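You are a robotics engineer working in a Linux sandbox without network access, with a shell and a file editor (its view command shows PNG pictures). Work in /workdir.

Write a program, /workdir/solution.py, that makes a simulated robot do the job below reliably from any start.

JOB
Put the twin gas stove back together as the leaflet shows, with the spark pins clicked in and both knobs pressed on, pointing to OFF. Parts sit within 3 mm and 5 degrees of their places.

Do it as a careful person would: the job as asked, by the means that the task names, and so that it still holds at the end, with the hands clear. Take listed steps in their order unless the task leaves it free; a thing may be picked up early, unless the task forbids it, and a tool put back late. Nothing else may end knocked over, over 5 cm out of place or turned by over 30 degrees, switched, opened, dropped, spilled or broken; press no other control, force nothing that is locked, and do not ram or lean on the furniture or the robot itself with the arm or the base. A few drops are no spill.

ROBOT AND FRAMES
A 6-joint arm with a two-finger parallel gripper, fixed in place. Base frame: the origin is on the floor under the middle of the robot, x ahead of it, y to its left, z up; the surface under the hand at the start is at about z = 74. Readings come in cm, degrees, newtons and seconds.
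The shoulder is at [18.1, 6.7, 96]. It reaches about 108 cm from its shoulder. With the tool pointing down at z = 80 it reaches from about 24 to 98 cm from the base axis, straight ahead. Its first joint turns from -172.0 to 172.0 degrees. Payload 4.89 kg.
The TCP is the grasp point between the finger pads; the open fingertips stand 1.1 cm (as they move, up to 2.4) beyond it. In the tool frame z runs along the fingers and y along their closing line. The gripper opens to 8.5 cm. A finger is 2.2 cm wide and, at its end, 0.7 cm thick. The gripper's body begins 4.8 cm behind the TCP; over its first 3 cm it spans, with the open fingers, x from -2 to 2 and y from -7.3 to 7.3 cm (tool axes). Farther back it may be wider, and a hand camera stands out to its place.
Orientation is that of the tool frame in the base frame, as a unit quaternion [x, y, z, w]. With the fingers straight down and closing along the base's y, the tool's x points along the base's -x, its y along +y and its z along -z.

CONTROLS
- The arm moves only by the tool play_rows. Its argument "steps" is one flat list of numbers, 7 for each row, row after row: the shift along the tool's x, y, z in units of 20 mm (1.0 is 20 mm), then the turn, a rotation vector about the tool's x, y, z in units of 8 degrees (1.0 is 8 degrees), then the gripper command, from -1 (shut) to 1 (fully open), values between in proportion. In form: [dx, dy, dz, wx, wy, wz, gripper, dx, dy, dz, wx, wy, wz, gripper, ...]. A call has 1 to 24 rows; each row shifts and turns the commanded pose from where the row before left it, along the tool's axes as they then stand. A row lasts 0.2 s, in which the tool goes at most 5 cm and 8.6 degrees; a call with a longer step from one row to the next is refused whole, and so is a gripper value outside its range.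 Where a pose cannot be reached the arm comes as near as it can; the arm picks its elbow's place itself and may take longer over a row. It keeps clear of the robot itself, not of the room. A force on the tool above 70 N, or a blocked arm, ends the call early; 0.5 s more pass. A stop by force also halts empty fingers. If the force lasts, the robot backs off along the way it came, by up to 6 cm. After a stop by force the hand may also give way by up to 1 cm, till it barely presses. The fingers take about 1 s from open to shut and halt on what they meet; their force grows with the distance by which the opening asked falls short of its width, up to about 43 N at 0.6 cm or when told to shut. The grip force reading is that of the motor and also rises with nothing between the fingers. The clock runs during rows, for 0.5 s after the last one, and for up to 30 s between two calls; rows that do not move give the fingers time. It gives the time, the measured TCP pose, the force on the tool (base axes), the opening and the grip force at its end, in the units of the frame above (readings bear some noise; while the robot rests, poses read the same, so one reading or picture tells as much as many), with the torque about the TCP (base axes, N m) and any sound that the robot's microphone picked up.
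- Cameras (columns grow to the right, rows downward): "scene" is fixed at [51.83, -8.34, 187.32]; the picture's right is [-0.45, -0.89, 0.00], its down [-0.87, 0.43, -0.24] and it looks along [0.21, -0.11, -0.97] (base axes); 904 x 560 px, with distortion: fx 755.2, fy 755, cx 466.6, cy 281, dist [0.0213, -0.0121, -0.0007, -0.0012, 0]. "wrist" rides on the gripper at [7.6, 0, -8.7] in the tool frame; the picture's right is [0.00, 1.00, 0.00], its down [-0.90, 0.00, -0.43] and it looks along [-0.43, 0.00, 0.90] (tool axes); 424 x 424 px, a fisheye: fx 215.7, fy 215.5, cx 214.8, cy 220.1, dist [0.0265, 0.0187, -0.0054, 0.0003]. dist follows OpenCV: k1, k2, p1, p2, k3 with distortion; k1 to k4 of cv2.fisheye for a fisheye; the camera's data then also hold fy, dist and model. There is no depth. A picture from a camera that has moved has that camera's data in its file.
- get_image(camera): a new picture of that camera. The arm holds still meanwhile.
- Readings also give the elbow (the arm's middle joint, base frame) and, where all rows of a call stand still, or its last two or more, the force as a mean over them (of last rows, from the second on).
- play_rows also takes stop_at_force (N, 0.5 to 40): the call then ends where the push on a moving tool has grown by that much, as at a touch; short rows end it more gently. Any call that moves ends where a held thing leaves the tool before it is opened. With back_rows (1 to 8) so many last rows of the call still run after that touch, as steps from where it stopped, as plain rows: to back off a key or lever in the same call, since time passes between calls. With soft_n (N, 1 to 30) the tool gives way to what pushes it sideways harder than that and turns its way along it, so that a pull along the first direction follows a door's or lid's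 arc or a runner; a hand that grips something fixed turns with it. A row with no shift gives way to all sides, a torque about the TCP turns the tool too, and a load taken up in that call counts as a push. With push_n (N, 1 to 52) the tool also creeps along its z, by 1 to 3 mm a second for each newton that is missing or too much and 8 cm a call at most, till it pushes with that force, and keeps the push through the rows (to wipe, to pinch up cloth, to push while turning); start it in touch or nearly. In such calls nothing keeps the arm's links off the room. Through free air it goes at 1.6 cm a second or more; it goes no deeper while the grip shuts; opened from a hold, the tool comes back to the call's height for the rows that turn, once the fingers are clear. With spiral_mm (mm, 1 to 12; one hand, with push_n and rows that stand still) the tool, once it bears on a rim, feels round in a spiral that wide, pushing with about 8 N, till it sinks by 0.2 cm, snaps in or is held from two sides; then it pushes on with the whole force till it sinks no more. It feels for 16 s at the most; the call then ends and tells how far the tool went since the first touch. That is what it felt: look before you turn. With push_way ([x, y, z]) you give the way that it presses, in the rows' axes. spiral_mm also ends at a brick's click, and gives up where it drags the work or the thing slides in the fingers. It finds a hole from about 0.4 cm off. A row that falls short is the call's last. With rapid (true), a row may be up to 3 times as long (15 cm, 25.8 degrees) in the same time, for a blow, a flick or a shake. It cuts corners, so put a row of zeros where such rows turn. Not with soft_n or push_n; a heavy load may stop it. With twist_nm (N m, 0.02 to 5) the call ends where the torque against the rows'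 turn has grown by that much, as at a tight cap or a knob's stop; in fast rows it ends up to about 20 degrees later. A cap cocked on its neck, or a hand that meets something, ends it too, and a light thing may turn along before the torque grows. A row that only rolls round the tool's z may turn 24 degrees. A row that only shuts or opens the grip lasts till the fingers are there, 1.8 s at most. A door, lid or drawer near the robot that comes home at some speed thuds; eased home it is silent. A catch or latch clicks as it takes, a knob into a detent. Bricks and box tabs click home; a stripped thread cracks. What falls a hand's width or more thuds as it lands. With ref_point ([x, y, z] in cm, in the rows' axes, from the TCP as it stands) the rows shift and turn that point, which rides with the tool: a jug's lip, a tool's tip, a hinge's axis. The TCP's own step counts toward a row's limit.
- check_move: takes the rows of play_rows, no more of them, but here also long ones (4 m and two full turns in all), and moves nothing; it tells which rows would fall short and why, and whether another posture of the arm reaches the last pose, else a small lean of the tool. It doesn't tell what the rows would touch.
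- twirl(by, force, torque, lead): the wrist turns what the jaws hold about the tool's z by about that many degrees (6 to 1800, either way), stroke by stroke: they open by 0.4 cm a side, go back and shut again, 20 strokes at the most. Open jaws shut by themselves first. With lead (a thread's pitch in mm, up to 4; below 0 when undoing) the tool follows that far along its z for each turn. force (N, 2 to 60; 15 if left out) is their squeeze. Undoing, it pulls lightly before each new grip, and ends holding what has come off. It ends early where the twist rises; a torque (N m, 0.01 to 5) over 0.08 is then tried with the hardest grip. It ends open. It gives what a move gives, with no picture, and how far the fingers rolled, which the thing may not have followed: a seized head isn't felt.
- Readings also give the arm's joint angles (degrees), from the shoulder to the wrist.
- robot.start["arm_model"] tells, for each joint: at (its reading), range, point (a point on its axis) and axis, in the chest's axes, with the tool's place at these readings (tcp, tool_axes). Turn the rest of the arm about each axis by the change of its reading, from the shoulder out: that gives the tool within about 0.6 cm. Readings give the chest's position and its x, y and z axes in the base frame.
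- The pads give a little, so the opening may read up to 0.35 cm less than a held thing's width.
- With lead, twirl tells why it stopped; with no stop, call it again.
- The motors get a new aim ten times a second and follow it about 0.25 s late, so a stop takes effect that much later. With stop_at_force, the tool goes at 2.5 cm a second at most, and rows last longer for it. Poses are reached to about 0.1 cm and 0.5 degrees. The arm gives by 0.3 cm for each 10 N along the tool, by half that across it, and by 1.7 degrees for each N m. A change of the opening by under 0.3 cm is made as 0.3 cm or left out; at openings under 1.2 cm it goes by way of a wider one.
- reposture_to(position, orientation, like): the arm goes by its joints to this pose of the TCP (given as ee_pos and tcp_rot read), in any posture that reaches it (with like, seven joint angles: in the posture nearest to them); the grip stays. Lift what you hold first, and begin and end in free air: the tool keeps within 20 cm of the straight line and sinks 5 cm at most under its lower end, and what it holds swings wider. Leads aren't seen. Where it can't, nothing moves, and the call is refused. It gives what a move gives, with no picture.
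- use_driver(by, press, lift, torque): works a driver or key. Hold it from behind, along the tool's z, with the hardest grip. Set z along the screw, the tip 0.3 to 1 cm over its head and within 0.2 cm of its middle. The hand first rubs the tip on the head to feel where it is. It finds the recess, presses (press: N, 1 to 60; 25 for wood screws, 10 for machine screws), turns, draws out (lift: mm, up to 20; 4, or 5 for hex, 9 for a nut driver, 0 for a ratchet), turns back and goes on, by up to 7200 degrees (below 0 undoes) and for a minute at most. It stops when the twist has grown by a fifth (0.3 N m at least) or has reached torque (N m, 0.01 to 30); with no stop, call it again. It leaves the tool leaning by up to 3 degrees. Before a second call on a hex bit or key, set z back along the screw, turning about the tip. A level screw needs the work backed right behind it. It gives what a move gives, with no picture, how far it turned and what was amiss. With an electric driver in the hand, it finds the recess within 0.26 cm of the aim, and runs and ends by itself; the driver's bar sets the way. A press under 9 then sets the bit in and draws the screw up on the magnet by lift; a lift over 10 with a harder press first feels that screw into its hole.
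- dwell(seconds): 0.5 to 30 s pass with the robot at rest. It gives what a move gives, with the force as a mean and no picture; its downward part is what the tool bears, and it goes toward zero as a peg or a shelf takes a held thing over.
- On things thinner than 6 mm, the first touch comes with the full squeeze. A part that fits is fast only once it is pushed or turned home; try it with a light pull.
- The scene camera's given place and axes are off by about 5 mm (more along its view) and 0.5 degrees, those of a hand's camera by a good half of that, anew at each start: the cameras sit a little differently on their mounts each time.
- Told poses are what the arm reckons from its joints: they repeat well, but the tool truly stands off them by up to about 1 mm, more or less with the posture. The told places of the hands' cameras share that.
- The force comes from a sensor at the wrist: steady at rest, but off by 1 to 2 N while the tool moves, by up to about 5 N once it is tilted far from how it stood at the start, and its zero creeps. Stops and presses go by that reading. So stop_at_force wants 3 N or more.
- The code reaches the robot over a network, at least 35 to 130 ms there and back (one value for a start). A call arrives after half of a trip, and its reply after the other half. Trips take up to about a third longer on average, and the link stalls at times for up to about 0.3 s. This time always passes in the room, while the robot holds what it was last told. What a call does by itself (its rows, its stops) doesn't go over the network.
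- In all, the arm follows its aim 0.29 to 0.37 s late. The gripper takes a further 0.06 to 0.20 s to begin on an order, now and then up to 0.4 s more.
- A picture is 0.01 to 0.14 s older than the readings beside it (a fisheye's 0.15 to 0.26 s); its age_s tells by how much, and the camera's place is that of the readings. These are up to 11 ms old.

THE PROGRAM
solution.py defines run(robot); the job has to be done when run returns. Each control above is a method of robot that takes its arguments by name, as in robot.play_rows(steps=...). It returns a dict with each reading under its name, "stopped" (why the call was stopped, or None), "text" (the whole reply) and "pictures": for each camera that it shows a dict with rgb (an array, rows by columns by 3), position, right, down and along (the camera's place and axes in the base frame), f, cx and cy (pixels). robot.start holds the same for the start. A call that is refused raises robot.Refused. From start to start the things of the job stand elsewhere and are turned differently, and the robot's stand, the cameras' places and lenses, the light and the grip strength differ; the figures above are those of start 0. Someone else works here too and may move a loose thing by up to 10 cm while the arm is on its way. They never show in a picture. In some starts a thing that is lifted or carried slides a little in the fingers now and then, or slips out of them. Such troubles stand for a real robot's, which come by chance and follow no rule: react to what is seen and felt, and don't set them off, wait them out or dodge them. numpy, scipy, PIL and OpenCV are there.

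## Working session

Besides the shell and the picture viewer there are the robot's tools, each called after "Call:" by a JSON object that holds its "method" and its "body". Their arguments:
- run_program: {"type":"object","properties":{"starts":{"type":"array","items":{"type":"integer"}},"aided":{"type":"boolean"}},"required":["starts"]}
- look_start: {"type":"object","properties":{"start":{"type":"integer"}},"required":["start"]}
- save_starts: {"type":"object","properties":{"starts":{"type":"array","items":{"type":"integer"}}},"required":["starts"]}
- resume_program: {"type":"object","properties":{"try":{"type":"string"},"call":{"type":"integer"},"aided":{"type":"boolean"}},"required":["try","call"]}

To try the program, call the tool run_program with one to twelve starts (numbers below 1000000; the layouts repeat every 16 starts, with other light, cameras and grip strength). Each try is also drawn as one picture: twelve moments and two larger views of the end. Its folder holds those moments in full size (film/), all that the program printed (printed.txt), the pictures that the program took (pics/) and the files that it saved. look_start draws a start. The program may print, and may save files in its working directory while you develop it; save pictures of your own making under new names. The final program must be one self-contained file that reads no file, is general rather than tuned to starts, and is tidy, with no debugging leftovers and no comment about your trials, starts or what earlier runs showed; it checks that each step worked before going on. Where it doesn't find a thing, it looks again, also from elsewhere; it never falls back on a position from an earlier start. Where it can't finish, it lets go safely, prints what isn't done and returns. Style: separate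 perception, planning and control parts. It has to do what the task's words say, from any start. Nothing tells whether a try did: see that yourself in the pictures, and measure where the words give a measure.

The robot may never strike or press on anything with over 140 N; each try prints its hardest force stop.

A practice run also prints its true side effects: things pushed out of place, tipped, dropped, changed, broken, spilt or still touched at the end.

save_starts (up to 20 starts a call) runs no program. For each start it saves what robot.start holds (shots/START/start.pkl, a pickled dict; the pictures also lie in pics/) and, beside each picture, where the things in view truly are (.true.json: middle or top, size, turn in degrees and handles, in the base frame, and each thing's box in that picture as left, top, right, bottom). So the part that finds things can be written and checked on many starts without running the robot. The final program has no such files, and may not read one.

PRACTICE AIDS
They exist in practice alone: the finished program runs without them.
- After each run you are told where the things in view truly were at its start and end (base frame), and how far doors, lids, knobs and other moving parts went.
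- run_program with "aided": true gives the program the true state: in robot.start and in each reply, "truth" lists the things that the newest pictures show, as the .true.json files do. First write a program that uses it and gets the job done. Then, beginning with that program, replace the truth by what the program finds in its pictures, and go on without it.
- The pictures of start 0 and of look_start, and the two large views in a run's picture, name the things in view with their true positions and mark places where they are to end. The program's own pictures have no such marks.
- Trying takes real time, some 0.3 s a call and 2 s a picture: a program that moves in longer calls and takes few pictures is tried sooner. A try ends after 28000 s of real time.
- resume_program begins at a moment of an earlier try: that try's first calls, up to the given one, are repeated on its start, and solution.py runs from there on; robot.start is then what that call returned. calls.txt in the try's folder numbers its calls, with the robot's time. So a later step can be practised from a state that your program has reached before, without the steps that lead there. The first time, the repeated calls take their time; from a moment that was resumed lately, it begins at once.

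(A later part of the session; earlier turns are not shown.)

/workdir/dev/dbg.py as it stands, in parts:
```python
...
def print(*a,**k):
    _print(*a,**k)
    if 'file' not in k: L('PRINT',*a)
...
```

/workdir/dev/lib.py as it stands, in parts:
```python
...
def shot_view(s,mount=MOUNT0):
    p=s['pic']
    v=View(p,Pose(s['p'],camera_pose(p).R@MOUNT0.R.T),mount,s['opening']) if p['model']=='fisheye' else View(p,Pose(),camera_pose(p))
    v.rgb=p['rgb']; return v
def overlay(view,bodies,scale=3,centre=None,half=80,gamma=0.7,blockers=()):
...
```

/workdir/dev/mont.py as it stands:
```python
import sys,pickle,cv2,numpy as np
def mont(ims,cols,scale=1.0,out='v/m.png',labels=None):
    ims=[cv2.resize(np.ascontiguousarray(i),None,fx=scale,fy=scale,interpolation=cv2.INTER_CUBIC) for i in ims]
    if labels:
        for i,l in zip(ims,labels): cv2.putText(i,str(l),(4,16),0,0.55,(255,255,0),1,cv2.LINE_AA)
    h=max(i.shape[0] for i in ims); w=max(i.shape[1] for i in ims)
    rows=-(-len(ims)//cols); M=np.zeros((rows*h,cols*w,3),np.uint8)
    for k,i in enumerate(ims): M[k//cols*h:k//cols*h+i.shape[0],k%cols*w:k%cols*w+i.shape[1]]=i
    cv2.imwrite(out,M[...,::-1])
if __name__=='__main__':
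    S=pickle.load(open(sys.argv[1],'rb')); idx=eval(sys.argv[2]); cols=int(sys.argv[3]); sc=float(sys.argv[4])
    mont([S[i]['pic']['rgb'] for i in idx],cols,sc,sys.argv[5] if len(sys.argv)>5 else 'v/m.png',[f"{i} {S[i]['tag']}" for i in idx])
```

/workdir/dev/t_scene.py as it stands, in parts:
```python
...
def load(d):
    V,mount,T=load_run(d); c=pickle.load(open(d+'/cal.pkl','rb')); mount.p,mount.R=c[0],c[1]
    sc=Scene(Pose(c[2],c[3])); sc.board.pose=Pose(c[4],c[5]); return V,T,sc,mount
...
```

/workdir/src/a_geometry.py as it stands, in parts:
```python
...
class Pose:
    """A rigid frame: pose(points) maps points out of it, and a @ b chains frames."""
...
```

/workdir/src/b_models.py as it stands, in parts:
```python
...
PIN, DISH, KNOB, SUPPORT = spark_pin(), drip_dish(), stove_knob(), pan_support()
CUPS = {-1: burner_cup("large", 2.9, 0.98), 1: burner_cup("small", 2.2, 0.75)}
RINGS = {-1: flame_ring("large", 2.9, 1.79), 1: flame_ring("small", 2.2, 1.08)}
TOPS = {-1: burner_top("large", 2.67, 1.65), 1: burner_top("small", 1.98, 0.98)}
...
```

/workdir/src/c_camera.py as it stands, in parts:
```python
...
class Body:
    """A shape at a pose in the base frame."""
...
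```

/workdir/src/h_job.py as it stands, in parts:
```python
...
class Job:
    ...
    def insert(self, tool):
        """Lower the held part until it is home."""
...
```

```bash
cd /workdir; cat src/f_plan.py src/g_control.py
```

```text
# ======================================================================================
# Planning: reach, clearance, looks, routes and grasps
# ======================================================================================

BACK_OFF = 7.0          # how far from a grasp the hand starts towards it
HOVER = 4.5             # how high above its seat a part is brought
RELEASE_PLAY = 1.1      # how much wider than a part the fingers open to leave it

Posture = collections.namedtuple("Posture", "outward swing roll spare balls")
Grasp = collections.namedtuple("Grasp", "hold pinch opening")      # `hold` is the tool's pose in the part's frame


class Kinematics:
    """The arm in the posture that it starts in: elbow up, wrist above the tool."""

    def __init__(self, start):
        model = start["arm_model"]
        chest = Pose(start["chest position"], np.array(start["chest axes"]).T)
        point, axis, tcp = chest(model["point"]), np.array(model["axis"]) @ chest.R.T, chest(model["tcp"])
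        self.shoulder = point[0]
        self.upper_arm, self.forearm = (np.linalg.norm(np.cross(point[i] - point[j], axis[1])) for i, j in ((3, 1), (4, 3)))
        self.offset = (point[5] - point[0]) @ axis[1]
        self.wrist_step, self.tool_length = (point[5] - tcp) @ axis[5], (tcp - point[5]) @ axis[6]

    def posture(self, pose):
        """How the arm stands with the tool at this pose; `balls` (centre, radius) cover wrist and forearm."""
        wrist = pose.p - self.tool_length * pose.axis
        flat = (wrist - self.shoulder)[:2]
        swing = heading(flat) - np.degrees(np.arcsin(min(self.offset / np.linalg.norm(flat), 1)))
        outward, left = turn(Z, swing)[:, :2].T
        back = unit(np.cross(left, pose.axis))
        roll = np.degrees(np.arctan2(np.cross(back, pose.R[:, 0]) @ pose.axis, back @ pose.R[:, 0]))
        knuckle = wrist + self.wrist_step * back
        forearm_end = knuckle - self.offset * left
        span = np.linalg.norm(forearm_end - self.shoulder)
        along = unit(forearm_end - self.shoulder)
        to_elbow = (span ** 2 + self.upper_arm ** 2 - self.forearm ** 2) / (2 * span)
        elbow = self.shoulder + to_elbow * along + np.sqrt(max(self.upper_arm ** 2 - to_elbow ** 2, 0)) * np.cross(along, left)
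        balls = [(*wrist, 6), (*knuckle, 6), (*(knuckle + forearm_end) / 2, 5.5)]
        balls += [(*(forearm_end + share * (elbow - forearm_end)), 6.5) for share in (0, 0.2, 0.4, 0.6)]
        return Posture(outward, swing, roll, min(self.upper_arm + self.forearm - span, span - 22), np.array(balls))

    def reaches(self, pose):
        posture = self.posture(pose)
        return posture.spare > 0.7 and abs(posture.roll) < 170

    def drawn_in(self, pose):
        """The pose, shifted towards the robot as far as the arm's length demands."""
        for _ in range(40):
            posture = self.posture(pose)
            if posture.spare > 0.7:
                break
            pose = pose.shifted(0.5 * posture.outward * (1 if np.linalg.norm(pose.p[:2]) < 60 else -1))
        return pose

    def between(self, start, end, pace):
        """Even steps along the straight line; the tool rolls the way that its joint allows."""
        a, b = self.posture(start), self.posture(end)
        lean = turn_between(start.axis, end.axis)
        expected = (b.roll - a.roll) - (b.swing - a.swing)
        roll = expected + wrap(heading((lean @ start.R).T @ end.R[:, 0]) - expected)
        count = int(np.ceil(max(np.linalg.norm(end.p - start.p) / pace, np.hypot(roll, angle_of(lean)) / 8, 1e-3)))
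        return [Pose(start.p + share * (end.p - start.p),
                     Pose().towards(Pose(R=lean), share).R @ start.R @ turn(Z, share * roll))
                for share in np.arange(1, count + 1) / count]


@functools.lru_cache(None)
def hand_balls(opening):
    """Points on the gripper and balls round its body and camera, as rows of (centre, radius)."""
    points = np.vstack([np.vstack([piece, Block(piece, 0.45 if piece[:, 2].max() > 0 else 1.2).edges[:, :3]])
                        for piece in gripper_pieces(opening)])
    return np.vstack([np.c_[points, np.zeros(len(points))],
                      [(0, 0, -11.5, 4.5), (0, 0, -17, 4.5), (8.2, 0, -10.2, 2.6), (5, 0, -13, 2.6)]])


def gaps(balls, obstacles, enough=3.0):
    """The least distance from the balls to each obstacle, told up to `enough`."""
    result = []
    for obstacle in obstacles:
        near = balls[np.linalg.norm(balls[:, :3] - obstacle.centre, axis=1) < obstacle.shape.radius + balls[:, 3] + enough]
        gap = (obstacle.shape.distance(obstacle.pose.inv(near[:, :3]), near[:, 3] + enough) - near[:, 3]).min() if len(near) else enough
        result.append(min(gap, enough))
    return np.array(result)


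def way_down(tool):
    """The steepest direction in which the pads can slide past a part."""
    across = tool.R[:, 1]
    return unit(across * across[2] - Z)


@functools.lru_cache(None)
def grasps_of(kind):
    """All the grasps worth trying on a kind of part, each with what it costs in firmness."""
    grasps = []
    leans = [0] + [sign * lean for lean in (7, 15, 25, 35, 45, 55) for sign in (1, -1)]
    for pinch, flip, lean in itertools.product(kind.pinches, (1, -1), leans):
        across = flip * pinch.across
        along = turn(across, lean) @ unit(across * across[2] - Z)
        for (depth, depth_cost), (play, play_cost) in itertools.product(((1, 0), (0.45, 1.0)), ((2.2, 0), (1.2, 0.1))):
            hold = Pose(pinch.centre + (depth * pinch.reach - fingertip(pinch.width)) * along,
                        np.array([np.cross(across, along), across, along]).T)
            cost = abs(lean) / (12 if kind.push else 35) + pinch.cost + depth_cost + play_cost
            grasps.append((cost, Grasp(hold, pinch, min(pinch.width + play, FULL_OPENING))))
    return grasps


class Planner:
    def __init__(self, joints, mount):
        self.joints, self.mount = joints, mount

    def balls(self, pose, opening, load=None):
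        """What the arm takes up at this pose; a load is a body given in the tool's frame."""
        hand = hand_balls(round(opening, 1))
        balls = [np.c_[pose(hand[:, :3]), hand[:, 3]], self.joints.posture(pose).balls]
        if load is not None:
            points = (pose @ load.pose)(load.shape.points[::3])
            balls.append(np.c_[points, np.zeros(len(points))])
        return np.vstack(balls)

    def look(self, target, distance, obstacles, side=0.0, pitch=0.0):
        """A pose that shows the target ahead of the open fingers.

        The camera stands `side` degrees round from the robot's side of the tool. `pitch` leans the
        tool's tip towards the camera's side. Far targets are seen with the tool leaning outwards.
        """
        outward = self.joints.posture(Pose(target, turn(Y, 180))).outward
        upright = turn(Z, heading(outward) + side) @ turn(Y, 180 + pitch)
        sight = turn(Y, -8) @ Z
        for extra, lean in itertools.product((0, 3, 6, 10, 15), range(0, 65, 5)):
            R = turn(np.cross(outward, Z), lean) @ upright
            pose = Pose(target - R @ ((distance + extra) * sight + self.mount.p), R)
            if self.joints.reaches(pose) and gaps(self.balls(pose, FULL_OPENING), obstacles).min() > 2:
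                return pose
        return None

    def route(self, start, goal, opening, obstacles, load=None):
        """Waypoints to the goal: up, across above whatever is in the way, and down."""
        for level in np.arange(min(start.p[2], goal.p[2]), 125, 1.0):
            corners = [self.joints.drawn_in(pose.shifted(max(level - pose.p[2], 0) * Z)) for pose in (start, goal)]
            way = [corners[0]] + self.joints.between(*corners, 1.5)
            if all(gaps(self.balls(pose, opening, load), obstacles).min() > 1.4 for pose in way):
                break
        return corners + [goal]

    def awkwardness(self, tool):
        """What speaks against working at this pose of the tool; infinite where the arm cannot."""
        if not (self.joints.reaches(tool) and self.joints.reaches(tool.shifted(-BACK_OFF * way_down(tool)))):
            return np.inf
        return angle_between(tool.axis, -Z) / 70 + (self.joints.posture(tool).roll / 260) ** 2

    def crowding(self, tool, openings, obstacles):
        """What the nearness of things to the hand's way down costs; infinite where it would touch."""
        balls = [self.balls(tool.shifted(-back * way_down(tool)), openings[0]) for back in (1.5, 4)]
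        gap = gaps(np.vstack(balls + [self.balls(tool, opening) for opening in openings]), obstacles, 1.5)
        return np.inf if gap.min() < 0.04 else (0.25 / (gap + 0.15) - 0.25 / 1.65).sum()

    def placing(self, kind, grasp, seat, obstacles, now=None):
        """The cost and the pose of the tool that put a part into its seat; a turn away from `now` costs too."""
        options, best = [], (np.inf, None)
        for yaw in range(0, 360, kind.period or 10):
            tool = seat @ Pose(R=turn(Z, yaw)) @ grasp.hold
            options.append((self.awkwardness(tool) + (angle_of(now.R.T @ tool.R) / 20 if now else 0), tool))
        for cost, tool in sorted(options, key=lambda option: option[0]):
            if cost < best[0]:
                cost += self.crowding(tool, (grasp.pinch.width + RELEASE_PLAY, grasp.pinch.width), obstacles)
                best = min(best, (cost, tool), key=lambda option: option[0])
        return best

    def grasp(self, part, seat, obstacles):
        """The best grasp that takes the part from where it lies to its seat, or None."""
        options = [(cost + self.awkwardness(part.pose @ grasp.hold), grasp) for cost, grasp in grasps_of(part.kind)]
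        best, placings = (np.inf, None), {}
        least_pick = least_place = np.inf
        for cost, grasp in sorted(options, key=lambda option: option[0]):
            if cost == np.inf or cost + 0.7 * (least_pick + least_place) > best[0] < np.inf:
                break
            tool = part.pose @ grasp.hold
            pick = self.crowding(tool, (grasp.opening, grasp.pinch.width), obstacles) \
                + self.crowding(tool, (grasp.opening,), [part])
            if cost + pick < best[0]:
                alike = tuple(np.r_[grasp.hold.R[2], grasp.hold.inv.p].round(2)) if part.kind.period < 360 else id(grasp)
                if alike not in placings:
                    placings[alike] = self.placing(part.kind, grasp, seat, obstacles)[0]
                least_pick, least_place = min(least_pick, pick), min(least_place, placings[alike])
                best = min(best, (cost + pick + placings[alike], grasp), key=lambda option: option[0])
        return best[1]

    def free_spots(self, kind, near, board, obstacles):
        """Level poses on the board with room for such a part and the fingers round it, the nearest first."""
        places = board(grid((-44 + kind.width, 44 - kind.width), (-16 + kind.width, 16 - kind.width), 2))
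        things = [body for body in obstacles if body.shape not in (BOARD_BULK, TABLE_BULK)] + [Body(Shape([PIN_BLOCK]), board)]
        for place in sorted(places, key=lambda place: np.linalg.norm(place - near)):
            if gaps(np.array([[*place + Z, kind.width]]), things).min() > 2:
                yield Pose(place, board.R)


# ======================================================================================
# Control
# ======================================================================================


class Trouble(Exception):
    """Something did not go as planned."""


class Arm:
    """The arm and its gripper. `aim` is the pose last commanded and `pose` the one last read."""

    def __init__(self, robot):
        self.robot, self.joints = robot, Kinematics(robot.start)
        self._read(robot.start)
        self.aim, self.asked_opening, self.sounds = self.pose, min(self.opening, FULL_OPENING), ""
        self.mount = self.pose.inv @ camera_pose(robot.start["pictures"]["wrist"])
        self.told_mount = self.mount.R

    def _read(self, reply):
        self.pose = Pose(reply["ee_pos"], Rotation.from_quat(reply["tcp_rot"]).as_matrix())
        self.opening, self.stopped = reply["opening"], reply["stopped"]
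        self.force = np.array(reply.get("mean force", reply["contact_force"]))

    def view_of(self, camera, picture):
        if camera != "wrist":
            return View(picture, Pose(), camera_pose(picture))
        return View(picture, Pose(self.pose.p, camera_pose(picture).R @ self.told_mount.T), self.mount, self.opening)

    def look(self, camera="wrist"):
        return self.view_of(camera, self.robot.get_image(camera=camera)["pictures"][camera])

    def _play(self, poses, **options):
        """Command one pose a row. Tells whether all rows ran."""
        for first in range(0, len(poses), 24):
            steps = []
            for pose in poses[first:first + 24]:
                twist = self.aim.twist_to(pose)
                steps += [*twist[:3] / 2, *np.degrees(twist[3:]) / 8, 2 * self.asked_opening / FULL_OPENING - 1]
                self.aim = pose
            reply = self.robot.play_rows(steps=[float(value) for value in steps], **options)
            self._read(reply)
            self.sounds += str(reply.get("heard", ""))
            if self.stopped:
                self.aim = self.pose
                return False
        return True

    def move(self, *poses, pace=4.0):
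        """Go through the poses in free air and come to rest."""
        for _ in range(2):
            rows = []
            for start, end in zip((self.aim,) + poses, poses):
                rows += self.joints.between(start, end, pace) + [end]
            if not self._play(rows + [poses[-1]]):
                raise Trouble(f"the arm was stopped on its way ({self.stopped})")
            self.aim, poses = self.pose, poses[-1:]
            if np.linalg.norm(self.pose.p - poses[0].p) < 0.25 and angle_of(self.pose.R.T @ poses[0].R) < 1:
                return
        raise Trouble("the arm did not get to where it was sent")

    def feel_to(self, pose, newtons, pace=0.2, slow=1.5):
        """Go towards the pose, at this pace for the last `slow` cm, until something is met. Tells whether it was."""
        start, way = self.aim.p, unit(pose.p - self.aim.p)
        near = pose.shifted(-way * min(slow, np.linalg.norm(pose.p - start)))
        rows = self.joints.between(self.aim, near, 0.5) + self.joints.between(near, pose, pace) + [pose]
        if self._play(rows, stop_at_force=newtons):
            return False
        self.aim = Pose(start + way * ((self.pose.p - start) @ way), pose.R)
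        return True

    def set_opening(self, opening):
        self.asked_opening = min(opening, FULL_OPENING)
        self._play([self.aim])

    def _push_down(self, rows, newtons, **options):
        self._play([self.aim] * rows, push_n=newtons, push_way=[float(value) for value in self.aim.R.T @ -Z], **options)
        self.aim = self.pose

    def feel_for_seat(self, newtons):
        """Bear down and feel round in a spiral until the held part sinks in."""
        self._push_down(10, newtons, spiral_mm=4)

    def press(self, newtons):
        """Push straight down, giving way to the sides, and ease off again."""
        self._push_down(10, newtons, soft_n=2)
        self._push_down(8, 1, soft_n=1)
```

```bash
cd /workdir; cat src/h_job.py dev/dbg.py dev/lib.py
```

```text
# ======================================================================================
# The job
# ======================================================================================

ATTEMPTS = 5

# Looks as (target in the stove's frame, distance, side, pitch); see Planner.look.
STOVE_LOOKS = [((0, 0, PLATE), 21, 90, 0), ((0, 0, PLATE), 21, 150, 0), ((0, 0, PLATE), 21, -90, 0),
               ((-7, 0, PLATE), 19, -60, -30), ((7, 0, PLATE), 19, 0, -35), ((7, 0, PLATE), 19, 60, -30),
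               ((0, -4, PLATE), 20, 0, 22)]
BOARD_LOOKS = [((32, 2, 0), 25, 0, 0), ((33, -16, 0), 23, 0, 0), ((16, -17, 0), 22, 0, 0), ((0, -17, 0), 22, 0, 0),
               ((-16, -17, 0), 22, 0, 0), ((-33, -16, 0), 23, 0, 0), ((-34, 2, 0), 25, 0, 0), ((-30, -6, 0), 22, -100, -10)]
ROUND_ABOUT = [(21, -80, -20), (21, 0, -25), (21, 80, -20), (21, 0, 15)]      # (distance, side, pitch)


class Job:
    def __init__(self, robot):
        self.robot, self.arm = robot, Arm(robot)
        self.planner = Planner(self.arm.joints, self.arm.mount)
        self.steps, self.scene = leaflet_steps(), None
        self.held = None            # the kind of part in the hand and its grasp

    # ---- getting about -----------------------------------------------------------------

    def in_the_way(self):
        return self.scene.obstacles() + [Body(PARTS_ROOM, self.scene.board.pose)]

    def go(self, pose):
        load = self.held and Body(self.held[0].shape, self.held[1].hold.inv)
        opening = max(self.arm.opening, self.arm.asked_opening)
        self.arm.move(*self.planner.route(self.arm.aim, pose, opening, self.in_the_way(), load))

    def back_off(self):
        self.arm.move(self.arm.joints.drawn_in(self.arm.aim.shifted(-BACK_OFF * way_down(self.arm.aim))), pace=1.5)

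    def look_at(self, target, angles):
        """Views of a point from those of the (distance, side, pitch) that the arm can take."""
        views, self.arm.asked_opening = [], FULL_OPENING
        for distance, side, pitch in angles:
            pose = self.planner.look(target, distance, self.in_the_way(), side, pitch)
            if pose:
                self.go(pose)
                views.append(self.arm.look())
        return views

    def look_over(self, looks):
        return [view for target, *angles in looks for view in self.look_at(self.scene.stove.pose(target), [angles])]

    # ---- finding things ----------------------------------------------------------------

    def find_stove(self):
        """Find the stove and the board, and correct the hand camera's mount on them. Returns the views taken."""
        wide = [self.arm.view_of(camera, picture) for camera, picture in self.robot.start["pictures"].items()]
        for _, guess in guess_stove(wide):
            self.scene = Scene(guess)
            views = self.look_over([((0, -4, PLATE), 32, 0, 0)])
            self.scene = Scene(guess_stove(wide + views)[0][1])
            if self.scene.fit_stove(views, (8, 6, 4, 3, 2, 1.2)) > 0.35:
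                views += self.look_over(STOVE_LOOKS + BOARD_LOOKS)
                if self.scene.fit_stove(views, (5, 3, 2, 1.2, 0.8, 0.7), self.arm.mount) > 0.5:
                    return views
            wide += views[:1]
        raise Trouble("the stove was not found")

    def missing(self):
        wanted = collections.Counter(step.kind for step in self.steps)
        return list((wanted - collections.Counter(part.kind for part in self.scene.parts)).elements())

    def search_near(self, point, tumbled=False):
        """Look for the missing parts round a point."""
        centre = self.scene.board.pose.inv(point)[:2]
        views = self.look_at(point, ROUND_ABOUT)
        for view in views:
            self.scene.review(view)
        self.scene.search(self.missing(), views, centre - 21, centre + 21, tumbled)

    def find(self, kind, seat):
        """The loose parts of a kind, the nearest to the seat first."""
        if not self.scene.loose(kind):
            views = self.look_over(BOARD_LOOKS + STOVE_LOOKS[::2])
            self.scene.search([kind], views) or self.scene.search([kind], views, tumbled=True)
        if not self.scene.loose(kind):
            raise Trouble(f"no loose {kind.name} was found")
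        return sorted(self.scene.loose(kind), key=lambda part: np.linalg.norm(part.centre - seat.p))

    # ---- handling parts ----------------------------------------------------------------

    def pick(self, part, grasp):
        """Take the part. Tells False where it or a neighbour has been moved."""
        self.arm.asked_opening = FULL_OPENING
        tool = part.pose @ grasp.hold
        self.go(tool.shifted(-BACK_OFF * way_down(tool)))
        gone = self.scene.review(self.arm.look())
        if gone:
            self.search_near(gone[0].centre)
            return False
        tool = part.pose @ grasp.hold
        self.arm.set_opening(grasp.opening)
        self.arm.move(tool.shifted(-BACK_OFF * way_down(tool)))
        if self.arm.feel_to(tool, 6, pace=0.3) and np.linalg.norm(self.arm.aim.p - tool.p) > 0.3:
            raise Trouble(f"the fingers met something on their way to the {part.kind.name}")
        self.arm.set_opening(0)
        if not -0.35 < self.arm.opening - grasp.pinch.width < 0.35 or self.arm.opening < 0.25:
            self.arm.set_opening(grasp.opening)
            raise Trouble(f"the fingers did not close on the {part.kind.name} as they should")
        self.scene.parts.remove(part)
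        self.held = part.kind, grasp._replace(hold=part.pose.inv @ self.arm.aim)
        self.back_off()
        return True

    def check_hold(self):
        if self.arm.opening < self.held[1].pinch.width / 2:
            raise Trouble(f"the {self.held[0].name} slipped out of the fingers")

    def line_up(self, seat):
        """Bring the held part to rest above a seat. Returns the tool's pose that puts it in."""
        kind, grasp = self.held
        tool = self.planner.placing(kind, grasp, seat, self.scene.obstacles())[1]
        self.go(tool.shifted(HOVER * Z))
        self.check_hold()
        grasp = grasp._replace(hold=read_hold(kind, grasp, self.arm.look()))
        self.held = kind, grasp
        tool = self.planner.placing(kind, grasp, seat, self.scene.obstacles(), now=self.arm.aim)[1]
        if not tool:
            raise Trouble(f"the {kind.name} has slid too far in the fingers")
        self.arm.move(tool.shifted(HOVER * Z))
        return tool

    def insert(self, tool):
        """Lower the held part until it is home."""
        kind, self.arm.sounds = self.held[0], ""
        self.arm.feel_to(tool.shifted(-0.6 * Z), 4, pace=0.15, slow=2.0)
        self.check_hold()
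        DEBUG("touch", self.arm.pose.p - tool.p)
        if kind.push:
            self.arm.press(kind.push)
            DEBUG("pressed", self.arm.pose.p - tool.p)
            if "snap" not in self.arm.sounds:
                self.arm.feel_for_seat(10)
                self.arm.press(kind.push)
                DEBUG("pressed again", self.arm.pose.p - tool.p)
        elif self.arm.pose.p[2] > tool.p[2] + 0.2:
            self.arm.feel_for_seat(8)
            DEBUG("spiralled", self.arm.pose.p - tool.p)

    def release(self):
        self.arm.set_opening(self.held[1].pinch.width + RELEASE_PLAY)
        self.held = None
        self.back_off()

    def attempt(self, step):
        """One go at a line of the leaflet."""
        seat = self.scene.stove.pose @ step.seat
        for part in self.find(step.kind, seat):
            grasp = self.planner.grasp(part, seat, self.scene.obstacles(but=part))
            if grasp:
                break
        else:
            raise Trouble(f"no grasp takes the {step.kind.name} to its place")
        if self.pick(part, grasp):
            self.insert(self.line_up(seat))
            self.release()
            self.arm.set_opening(FULL_OPENING)
            part = self.scene.seated(step, [self.arm.look()])
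            if not part:
                raise Trouble(f"the {step.name} does not sit right")
            self.scene.parts.append(part)

    def recover(self, step):
        """Free the hand after a trouble and find out how things lie now."""
        place = self.arm.pose((0, 0, 2))
        if self.held and self.arm.opening > self.held[1].pinch.width / 2:
            self.set_down()
        else:
            self.held = None
            self.back_off()
        self.scene.parts = [part for part in self.scene.parts
                            if part.step or part.kind is not step.kind or np.linalg.norm(part.centre - place) > 9]
        place[2] = heights_under(place[None], self.scene.bodies())[0]
        self.search_near(place, tumbled=True)

    def set_down(self):
        """Put the held part on a free spot of the board."""
        kind, grasp = self.held
        self.back_off()
        for spot in self.planner.free_spots(kind, self.arm.pose.p, self.scene.board.pose, self.scene.obstacles()):
            tool = self.planner.placing(kind, grasp, spot, self.scene.obstacles())[1]
            if tool:
                self.go(tool.shifted(BACK_OFF * Z))
                self.arm.feel_to(tool.shifted(-Z), 4)
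                self.scene.parts.append(Part(kind, spot))
                return self.release()

    def undone(self):
        done = [part.step for part in self.scene.parts] if self.scene else []
        return [step for step in self.steps if step not in done]

    def assemble(self):
        views = self.find_stove()
        self.scene.search(self.missing(), views)
        for step in self.steps:
            for _ in range(ATTEMPTS):
                try:
                    if step in self.undone():
                        self.attempt(step)
                except Trouble as trouble:
                    print(f"{step.name}: {trouble}")
                    self.recover(step)
            if step in self.undone():
                raise Trouble(f"gave up on the {step.name}")
        self.look_over([((0, -4, PLATE), 30, 0, 0)])


def run(robot):
    job = Job(robot)
    try:
        job.assemble()
    except (Trouble, robot.Refused) as trouble:
        print(f"Stopped: {trouble}.")
    undone = job.undone()
    print("Not done: " + ", ".join(step.name for step in undone) if undone else "The stove is back together.")


# ---------------------------------------------------------------- dev wrapper
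import pickle,time,traceback,os
np.set_printoptions(precision=2, suppress=True, linewidth=200)
_LOG=open('log.txt','w'); _SHOTS=[]; _EV=[]; _S={'n':0,'truth':None,'job':None,'d':{}}
def L(*a): print(f"[{_S['n']:3d} {_S['d'].get('time',0):5.0f}s]",*a,file=_LOG,flush=True)
def _tr(kind,c):
    T=[t for t in (_S['truth'] or []) if t['name']==kind.name]
    if not T: return ''
    t=min(T,key=lambda t:np.linalg.norm(c-t['centre'])); return f" truth-est {_S['job'].scene.stove.pose.R.T@(t['centre']-c)} tilt {t['tilt']} yaw {t['yaw']}"
def PP(P): return (P.p.copy(),P.R.copy())
def DEBUG(tag,*a):
    sc=_S['job'].scene
    if tag=='sight':
        if a[1]>.45: L('  sight',a[0].kind.name,f'{a[1]:.2f}',sc.board.pose.inv(a[0].centre),f'tilt {a[0].pose.tilt:.0f}')
    elif tag=='review':
        p,s,pose,v=a; d=np.linalg.norm(v.hand.p-p.centre); _EV.append((tag,p.kind.name,s,d,len(_SHOTS)-1,PP(pose)))
        if d<13 or s<.45: L('  review',p.kind.name,f'{s:.2f} d {d:.0f} moved',pose.p-p.pose.p,_tr(p.kind,pose(p.shape.centre)))
    elif tag=='hold':
        k,s,g,h,v=a; pv=Pose(g.pinch.centre,g.hold.R); tw=(g.hold.inv@pv).twist_to(h.inv@pv); P=v.hand@h.inv
        _EV.append((tag,k.name,s,len(_SHOTS)-1,PP(g.hold),g.pinch.centre,PP(h)))
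        L('  hold',k.name,f'{s:.2f} slid',tw[:3],np.degrees(tw[3:]).round(1),f'tilt {P.tilt:.1f}',_tr(k,P(k.shape.centre)))
    elif tag=='seated':
        p,s,seat,V=a; _EV.append((tag,p.kind.name,s,len(_SHOTS)-1,len(V),PP(seat),PP(p.pose)))
        L('  seated',p.kind.name,f'{s:.2f} off',seat.inv(p.centre)-p.shape.centre,f'tilt {p.pose.tilt:.1f} yaw {heading(seat.R.T@p.pose.R[:,0]):.1f}','| vs seat',_tr(p.kind,seat(p.shape.centre)))
    else: L('  '+tag,*a,_S['job'].arm.sounds)
class _Robot:
    def __init__(s,r): s.r=r; s.start=r.start; s.Refused=r.Refused
    def get_image(s,**k):
        d=s.r.get_image(**k); _S['n']+=1; _S['truth']=d.get('truth'); a=_S['job'].arm
        _SHOTS.append(dict(tag=str(_S['n']),pic=d['pictures'][k['camera']],p=a.pose.p,R=a.pose.R,opening=a.opening,truth=d.get('truth'))); return d
    def play_rows(s,**k):
        d=s.r.play_rows(**k); _S['n']+=1; _S['d']=d; o={a:b for a,b in k.items() if a not in('steps','push_way')}
        if d['stopped'] or d.get('heard') or 'push_n' in o: L('     rows',len(k['steps'])//7,o,'p',np.array(d['ee_pos']),'F',np.array(d['contact_force']),'w',d['opening'],(d['stopped'] or '')[:110],d.get('heard',''))
        return d
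def _wrap(cls,name,show):
    f=getattr(cls,name)
    def g(self,*a,**k):
        t=time.process_time(); r=f(self,*a,**k); m=show(self,a,r)
        if m is not None: L(name,m,f'({time.process_time()-t:.1f}s)')
        return r
    setattr(cls,name,g)
def _g(pl,a,g):
    if not g: return 'NONE'
    t=a[0].pose@g.hold; return f"==== {a[0].kind.name} at {_S['job'].scene.board.pose.inv(a[0].centre)} ptilt {a[0].pose.tilt:.0f} lean {180-g.hold.tilt:.0f} depth {((g.hold((0,0,fingertip(g.pinch.width)))-g.pinch.centre)@g.hold.axis):.2f} open {g.opening:.1f} tooltilt {180-t.tilt:.0f} roll {pl.joints.posture(t).roll:.0f}"
_wrap(Planner,'grasp',_g); _wrap(Scene,'fit_stove',lambda s,a,r:f'{r:.2f} {s.stove.pose.p}'); _wrap(Scene,'search',lambda s,a,r:f'{len(r)} of {len(a[0])}')
_wrap(Arm,'set_opening',lambda s,a,r:f'{s.opening}' if a[0]==0 else None)
_init=Job.__init__
def _i(s,r): _S['job']=s; _init(s,r)
Job.__init__=_i
_run=run; _print=print
def print(*a,**k):
    _print(*a,**k)
    if 'file' not in k: L('PRINT',*a)
def run(robot):
    try: _run(_Robot(robot))
    except Exception: print(traceback.format_exc())
    j=_S['job']; print(f"calls {_S['n']} pics {len(_SHOTS)} cpu {time.process_time():.0f}")
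    pickle.dump(_SHOTS,open('shots.pkl','wb')); pickle.dump(_EV,open('events.pkl','wb'))
    pickle.dump((*PP(j.arm.mount),*PP(j.scene.stove.pose),*PP(j.scene.board.pose)),open('cal.pkl','wb'))
import sys,os,pickle,glob,time,json
sys.path.insert(0,'/workdir/dev')
from mont import mont
for _n in sorted(glob.glob('/workdir/src/*.py')): exec(compile(open(_n).read(),_n,'exec'),globals())
np.set_printoptions(precision=2, suppress=True, linewidth=170)
MOUNT0=Pose([7.62,0,-8.63],Rotation.from_matrix(np.array([[0,-0.9028,-0.4301],[1,0,0],[0,-0.4301,0.9028]])).as_matrix())
def shot_view(s,mount=MOUNT0):
    p=s['pic']
    v=View(p,Pose(s['p'],camera_pose(p).R@MOUNT0.R.T),mount,s['opening']) if p['model']=='fisheye' else View(p,Pose(),camera_pose(p))
    v.rgb=p['rgb']; return v
def overlay(view,bodies,scale=3,centre=None,half=80,gamma=0.7,blockers=()):
    im=(255*(view.rgb/255.)**gamma).astype(np.uint8); x0=y0=0
    if centre is not None:
        c=view.pixels(np.array(centre,float)); x0=int(np.clip(c[0]-half,0,im.shape[1]-2*half)); y0=int(np.clip(c[1]-half,0,im.shape[0]-2*half)); im=im[y0:y0+2*half,x0:x0+2*half]
    im=cv2.resize(im,None,fx=scale,fy=scale,interpolation=cv2.INTER_CUBIC)
    for b in bodies:
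        t=Trace(b,view,blockers)
        if not len(t.pixel): continue
        for p,k in zip(t.pixel,t.support()):
            cv2.circle(im,tuple(int(v) for v in np.round(((p-[x0,y0]+.5)*scale-.5)*16)),14,(int(255*(1-k)),int(255*k),0),-1,cv2.LINE_AA,4)
    return im
def rect(view,o,ex,ey,w,px=480,gamma=0.8,step=0.5,norm=True):
    u=(np.arange(px)+.5)/px*w-w/2
    P=np.asarray(o,float)+u[None,:,None]*np.asarray(ex,float)-u[:,None,None]*np.asarray(ey,float)
    im=cv2.remap(view.rgb,view.pixels(P).astype(np.float32),None,cv2.INTER_CUBIC).astype(float)
    if norm: lo,hi=np.percentile(im,[0.5,99.5]); im=np.clip((im-lo)/(hi-lo),0,1)*255
    return (255*(im/255.)**gamma).astype(np.uint8)
RS=turn(Z,-135)
PINS={0:(70.35,-18.05),2:(66.8,-14.5),3:(59.75,-7.45),4:(56.2,-18.05),5:(66.8,-7.45),6:(63.25,-3.85),8:(59.75,-7.45),9:(63.25,-18.05),10:(49.15,-11),11:(56.2,-25.1),12:(56.2,-11)}
```

```bash
cd /workdir; python - <<'E'
import pickle
S=pickle.load(open('runs/013_start5/shots.pkl','rb'))
print(S[20]['truth'][:3]); print(S[20].keys(), S[20]['pic'].keys())
E
ls runs/013_start5; cat runs/013_start5/log.txt | cut -c1-220 | head -90
```

```text
[{'name': 'drip dish', 'centre': [96.5, 22.0, 75.7], 'size': [12.5, 12.5, 1.3], 'yaw': 69.0, 'tilt': 0, 'foot_top_z': [75.1, 76.4]}, {'name': 'large burner cup', 'centre': [88.7, 5.3, 76.5], 'size': [5.8, 5.8, 2.9], 'yaw': -135.0, 'tilt': 0, 'foot_top_z': [75.1, 78.0]}, {'name': 'large flame ring', 'centre': [82.4, 10.3, 75.9], 'size': [5.8, 5.8, 1.7], 'yaw': -135.0, 'tilt': 0, 'foot_top_z': [75.1, 76.8]}]
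dict_keys(['tag', 'pic', 'p', 'R', 'opening', 'truth']) dict_keys(['position', 'right', 'down', 'along', 'f', 'cx', 'cy', 'fy', 'dist', 'model', 'age_s', 'rgb'])
cal.pkl
calls.txt
events.pkl
film
film.png
log.txt
pics
printed.txt
shots.pkl
solution.py
[  2     7s] fit_stove 0.52 [ 78.74 -19.53  75.2 ] (0.1s)
[ 33    66s] fit_stove 0.61 [ 78.83 -19.48  75.07] (0.8s)
[ 33    66s]   sight pan support 0.82 [-41.43  13.51   2.76] tilt 6
[ 33    66s]   sight pan support 0.78 [34.47  8.26  3.11] tilt 0
[ 33    66s]   sight large burner top 0.77 [-15.49 -10.48   0.71] tilt 0
[ 33    66s]   sight large flame ring 0.76 [-23.46 -12.46   0.78] tilt 0
[ 33    66s]   sight spark pin 0.70 [  2.18 -11.02   1.89] tilt 0
[ 33    66s]   sight small flame ring 0.70 [ 22.97 -16.03   0.83] tilt 0
[ 33    66s]   sight drip dish 0.69 [-41.78 -10.77   0.69] tilt 0
[ 33    66s]   sight drip dish 0.68 [39.28 -7.62  0.7 ] tilt 0
[ 33    66s]   sight small burner cup 0.68 [24.46 -2.94  1.47] tilt 0
[ 33    66s]   sight stove knob 0.68 [ -8.93 -17.82   0.67] tilt 29
[ 33    66s]   sight small burner top 0.67 [  1.55 -17.69   0.36] tilt 42
[ 33    66s]   sight stove knob 0.67 [-15.04 -17.79   0.65] tilt 31
[ 33    66s]   sight spark pin 0.66 [ -2.22 -11.01   1.88] tilt 0
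[ 33    66s]   sight large burner cup 0.61 [-24.49  -4.44   1.43] tilt 1
[ 33    66s]   sight large burner cup 0.61 [-24.49  -4.44   1.43] tilt 2
[ 33    66s]   sight large burner cup 0.60 [-24.51  -4.46   1.43] tilt 0
[ 33    66s]   sight spark pin 0.50 [-10.13 -17.51   0.95] tilt 15
[ 33    66s]   sight small burner top 0.47 [-15.04 -17.78   0.06] tilt 9
[ 33    66s]   sight spark pin 0.46 [33.75 28.37  0.92] tilt 22
[ 33    66s] search 14 of 14 (24.4s)
[ 33    66s] grasp ==== spark pin at [ -2.22 -11.01   1.88] ptilt 0 lean 0 depth 0.72 open 3.0 tooltilt 0 roll -18 (0.9s)
[ 35    97s]   review spark pin 0.47 d 10 moved [-0.02 -0.02 -0.  ]  truth-est [-0.08  0.1   0.1 ] tilt 0 yaw -135.0
[ 35    97s]   review spark pin 0.64 d 9 moved [-0.08 -0.04 -0.  ]  truth-est [-0.11  0.11  0.1 ] tilt 0 yaw -135.0
[ 39   106s] set_opening 0.76 (0.0s)
[ 42   111s]   hold spark pin 0.59 slid [-0.57 -0.    0.29] [-0.   3.4  0. ] tilt 3.3  truth-est [ 0.17 -0.32  0.4 ] tilt 0 yaw -155.0
[ 44   117s]      rows 22 {'stop_at_force': 4} p [ 89.71 -15.91  86.25] F [-0.7 -0.2  0. ] w 0.76 stopped in row 18: the force on the tool changed by as much as was asked; the commanded pose now lies on the r 
[ 44   117s]   touch [ 0.06 -0.04  0.41] 
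[ 45   120s]      rows 10 {'push_n': 28, 'soft_n': 2} p [ 89.77 -15.91  85.46] F [-3.6  1.2 27.8] w 0.76  snap
[ 46   122s]      rows 8 {'push_n': 1, 'soft_n': 1} p [ 89.78 -15.92  85.47] F [-0.2  0.2  0.7] w 0.76  
[ 46   122s]   pressed [ 0.13 -0.05 -0.37] snap
[ 50   127s]   seated spark pin 0.66 off [ 0.16 -0.32 -0.04] tilt 0.7 yaw -0.0 | vs seat  truth-est [ 0.06 -0.21  0.03] tilt 7 yaw -155.0
[ 50   127s] grasp ==== spark pin at [  2.22 -11.02   1.89] ptilt 0 lean 0 depth 0.72 open 3.0 tooltilt 0 roll -6 (0.8s)
[ 52   131s]   review spark pin 0.70 d 9 moved [-0.02 -0.   -0.  ]  truth-est [-0.1   0.12  0.1 ] tilt 0 yaw -135.0
[ 52   131s]   review small burner top 0.76 d 13 moved [ 0.01 -0.02 -0.  ]  truth-est [-0.05 -0.1   0.12] tilt 42 yaw 31.0
[ 56   140s] set_opening 0.81 (0.0s)
[ 59   146s]   hold spark pin 0.58 slid [-0.25  0.    0.1 ] [-0.   1.1  0. ] tilt 1.0  truth-est [-0.06 -0.23  0.2 ] tilt 1 yaw -155.0
[ 61   151s]      rows 22 {'stop_at_force': 4} p [ 75.18 -30.75  86.28] F [-0.4  0.3  0.7] w 0.81 stopped in row 16: the force on the tool changed by as much as was asked; the commanded pose now lies on the r 
[ 61   151s]   touch [-0.02  0.03  0.6 ] 
[ 62   154s]      rows 10 {'push_n': 28, 'soft_n': 2} p [ 75.29 -30.84  85.45] F [-1.7  1.1 27.4] w 0.81  snap
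[ 63   156s]      rows 8 {'push_n': 1, 'soft_n': 1} p [ 75.31 -30.86  85.46] F [-0.6  0.  -0.1] w 0.81  
[ 63   156s]   pressed [ 0.11 -0.08 -0.22] snap
[ 67   161s]   seated spark pin 0.60 off [ 0.03 -0.3  -0.01] tilt 2.0 yaw -0.0 | vs seat  truth-est [-0.01 -0.05  0.03] tilt 1 yaw -156.0
[ 67   161s] grasp ==== drip dish at [-41.78 -10.77   0.69] ptilt 0 lean 6 depth 0.42 open 2.8 tooltilt 6 roll -35 (1.1s)
[ 70   169s]   review drip dish 0.64 d 12 moved [-0.01  0.04 -0.  ]  truth-est [-0.05 -0.03 -0.01] tilt 0 yaw 69.0
[ 74   177s] set_opening 0.65 (0.0s)
[ 77   184s]   hold drip dish 0.60 slid [-0.07  0.03  0.15] [-0.4 -0.3 -0.1] tilt 0.6  truth-est [-0.07 -0.09  0.07] tilt 1 yaw 0.0
[ 79   190s]      rows 22 {'stop_at_force': 4} p [90.23 -7.83 83.81] F [-0.7 -0.1 -0.1] w 0.65 stopped in row 21: the force on the tool changed by as much as was asked; the commanded pose now lies on the r 
[ 79   190s]   touch [ 0.    0.02 -0.16] 
[ 83   195s]   seated drip dish 0.55 off [-0.03 -0.03 -0.01] tilt 0.4 yaw -0.0 | vs seat  truth-est [-0.08 -0.03 -0.01] tilt 0 yaw 0.0
[ 83   195s] grasp ==== drip dish at [39.28 -7.62  0.7 ] ptilt 0 lean 6 depth 0.42 open 2.8 tooltilt 6 roll -26 (1.8s)
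[ 85   202s]   review drip dish 0.67 d 12 moved [0.02 0.01 0.  ]  truth-est [-0.07  0.   -0.02] tilt 0 yaw -43.0
[ 89   211s] set_opening 0.65 (0.0s)
[ 92   218s]   hold drip dish 0.60 slid [ 0.05 -0.04  0.04] [0.9 0.  0.4] tilt 0.9  truth-est [ 0.03 -0.02  0.09] tilt 1 yaw -43.0
[ 94   224s]      rows 22 {'stop_at_force': 4} p [ 68.51 -32.76  83.76] F [-0.8  0.1  0.8] w 0.65 stopped in row 20: the force on the tool changed by as much as was asked; the commanded pose now lies on the r 
[ 94   224s]   touch [ 0.03 -0.05 -0.1 ] 
[ 98   229s]   seated drip dish 0.47 off [-0.02  0.28  0.08] tilt 6.0 yaw 0.1 | vs seat  truth-est [-0.01 -0.02 -0.01] tilt 0 yaw -42.0
[ 98   229s] grasp ==== large burner cup at [-24.49  -4.44   1.43] ptilt 1 lean 0 depth 0.80 open 8.0 tooltilt 1 roll -35 (0.6s)
[100   234s]   review large flame ring 0.71 d 12 moved [ 0.04  0.09 -0.  ]  truth-est [-0.04 -0.02  0.1 ] tilt 0 yaw -135.0
[100   234s]   review large burner cup 0.59 d 9 moved [ 0.01  0.06 -0.  ]  truth-est [ 0.01 -0.04  0.05] tilt 0 yaw -135.0
[104   243s] set_opening 5.75 (0.0s)
[107   248s]   hold large burner cup 0.50 slid [ 0.   -0.    0.07] [ 0.1 -1.4 -0. ] tilt 1.5  truth-est [ 0.01 -0.11  0.16] tilt 1 yaw 175.0
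[109   254s]      rows 22 {'stop_at_force': 4} p [ 87.76 -13.53  85.22] F [-0.1 -0.5 -0.7] w 5.72 stopped in row 17: the force on the tool changed by as much as was asked; the commanded pose now lies on the r 
[109   254s]   touch [ 0.06 -0.04  0.28] 
[110   262s]      rows 10 {'push_n': 8, 'spiral_mm': 4} p [ 87.75 -13.55  84.79] F [ 0.2  1.5 -0.7] w 5.72 stopped in row 10: it sank and bears again, or is held from two sides; the commanded pose is now the measured  
[110   262s]   spiralled [ 0.05 -0.06 -0.15] 
[114   267s]   seated large burner cup 0.68 off [ 0.07 -0.09  0.08] tilt 3.1 yaw 0.0 | vs seat  truth-est [ 0.06 -0.03 -0.02] tilt 0 yaw 175.0
[114   267s] grasp ==== small burner cup at [24.46 -2.94  1.47] ptilt 0 lean 0 depth 0.80 open 6.6 tooltilt 0 roll 75 (0.8s)
[116   272s]   review small burner cup 0.72 d 9 moved [-0.03 -0.03 -0.  ]  truth-est [-0.1   0.04  0.01] tilt 0 yaw -135.0
[120   281s] set_opening 4.35 (0.0s)
[123   288s]   hold small burner cup 0.60 slid [-0.02 -0.01  0.03] [-0.1  3.2 -0. ] tilt 3.3  truth-est [0.01 0.03 0.08] tilt 0 yaw -45.0
[125   294s]      rows 22 {'stop_at_force': 4} p [ 72.74 -28.23  85.17] F [-0.2  0.4  0.1] w 4.35 stopped in row 20: the force on the tool changed by as much as was asked; the commanded pose now lies on the r 
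[125   294s]   touch [0.01 0.03 0.02] 
[129   299s]   seated small burner cup 0.69 off [ 0.01 -0.05 -0.05] tilt 2.9 yaw -0.0 | vs seat  truth-est [-0.01 -0.02 -0.02] tilt 0 yaw -45.0
[129   299s] grasp ==== large flame ring at [-23.56 -12.49   0.78] ptilt 0 lean 0 depth 0.42 open 8.0 tooltilt 0 roll -2 (1.3s)
[131   304s]   review large burner top 0.80 d 12 moved [ 0.05 -0.01  0.  ]  truth-est [-0.02 -0.08  0.17] tilt 0 yaw -135.0
[131   304s]   review large flame ring 0.67 d 9 moved [ 0.01 -0.06 -0.  ]  truth-est [-0.08 -0.07  0.1 ] tilt 0 yaw -135.0
[135   313s] set_opening 5.59 (0.0s)
[138   319s]   hold large flame ring 0.70 slid [-0.13 -0.    0.2 ] [-0.  -2.6  0. ] tilt 2.8  truth-est [ 0.07 -0.16  0.41] tilt 0 yaw -155.0
[140   325s]      rows 22 {'stop_at_force': 4} p [ 87.75 -13.54  86.31] F [-0.6  0.  -0.2] w 5.59 stopped in row 22: the force on the tool changed by as much as was asked; the commanded pose now lies on the r 
[140   325s]   touch [ 0.12 -0.08 -0.3 ] 
[144   330s]   seated large flame ring 0.63 off [-0.01  0.02 -0.27] tilt 3.3 yaw 0.0 | vs seat  truth-est [-0.01 -0.1  -0.04] tilt 0 yaw -155.0
[144   330s] grasp ==== small flame ring at [ 22.97 -16.03   0.83] ptilt 0 lean 0 depth 0.42 open 6.6 tooltilt 0 roll 2 (0.9s)
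[146   335s]   review small flame ring 0.67 d 9 moved [-0.05 -0.01  0.  ]  truth-est [-0.07  0.09  0.05] tilt 0 yaw -9.0
[150   344s] set_opening 4.35 (0.0s)
[153   350s]   hold small flame ring 0.68 slid [-0.33  0.01  0.39] [ 0.2 -3.4  0. ] tilt 3.1  truth-est [ 0.03 -0.2   0.5 ] tilt 0 yaw 1.0
[155   357s]      rows 22 {'stop_at_force': 4} p [ 72.76 -28.29  86.74] F [ 0.4 -0.3  0.3] w 4.35 stopped in row 22: the force on the tool changed by as much as was asked; the commanded pose now lies on the r 
[155   357s]   touch [ 0.12 -0.08 -0.32] 
[159   362s]   seated small flame ring 0.59 off [ 0.   -0.01 -0.28] tilt 6.2 yaw 0.2 | vs seat  truth-est [-0.01 -0.02 -0.04] tilt 0 yaw 2.0
```

```bash
cd /workdir; cat dev/mont.py; cat > dev/t_hold.py <<'E'
import sys; sys.path.insert(0,'/workdir/dev')
from lib import *
KINDS={k.name:k for k in [PIN,DISH,KNOB,SUPPORT,*CUPS.values(),*RINGS.values(),*TOPS.values()]}
def load(run):
    S=pickle.load(open(f'runs/{run}/shots.pkl','rb')); E=pickle.load(open(f'runs/{run}/events.pkl','rb')); c=pickle.load(open(f'runs/{run}/cal.pkl','rb'))
    return S,E,Pose(*c[:2]),Pose(*c[2:4]),Pose(*c[4:6])
if __name__=='__main__':
    ims=[]
    for run in sys.argv[2:]:
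        S,E,M,ST,BD=load(run)
        for e in E:
            if e[0]=='hold' and sys.argv[1] in e[1]:
                v=shot_view(S[e[3]],M); k=KINDS[e[1]]; b=Body(k.shape,v.hand@Pose(*e[4]).inv)
                half=int(max(45,k.width*27)); sc=520/(2*half)
                ims+= [overlay(v,[],sc,b.centre,half),overlay(v,[b],sc,b.centre,half)]
    ims=[cv2.resize(i,(520,520)) for i in ims]
    rows=[np.hstack(ims[i:i+4]+[np.zeros_like(ims[0])]*(4-len(ims[i:i+4]))) for i in range(0,len(ims),4)]
    cv2.imwrite('v/a.png',np.vstack(rows)[...,::-1])
E
rm -f v/a.png; python dev/t_hold.py ring 013_start5 013_start8
```

```text
import sys,pickle,cv2,numpy as np
def mont(ims,cols,scale=1.0,out='v/m.png',labels=None):
    ims=[cv2.resize(np.ascontiguousarray(i),None,fx=scale,fy=scale,interpolation=cv2.INTER_CUBIC) for i in ims]
    if labels:
        for i,l in zip(ims,labels): cv2.putText(i,str(l),(4,16),0,0.55,(255,255,0),1,cv2.LINE_AA)
    h=max(i.shape[0] for i in ims); w=max(i.shape[1] for i in ims)
    rows=-(-len(ims)//cols); M=np.zeros((rows*h,cols*w,3),np.uint8)
    for k,i in enumerate(ims): M[k//cols*h:k//cols*h+i.shape[0],k%cols*w:k%cols*w+i.shape[1]]=i
    cv2.imwrite(out,M[...,::-1])
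if __name__=='__main__':
    S=pickle.load(open(sys.argv[1],'rb')); idx=eval(sys.argv[2]); cols=int(sys.argv[3]); sc=float(sys.argv[4])
    mont([S[i]['pic']['rgb'] for i in idx],cols,sc,sys.argv[5] if len(sys.argv)>5 else 'v/m.png',[f"{i} {S[i]['tag']}" for i in idx])
```

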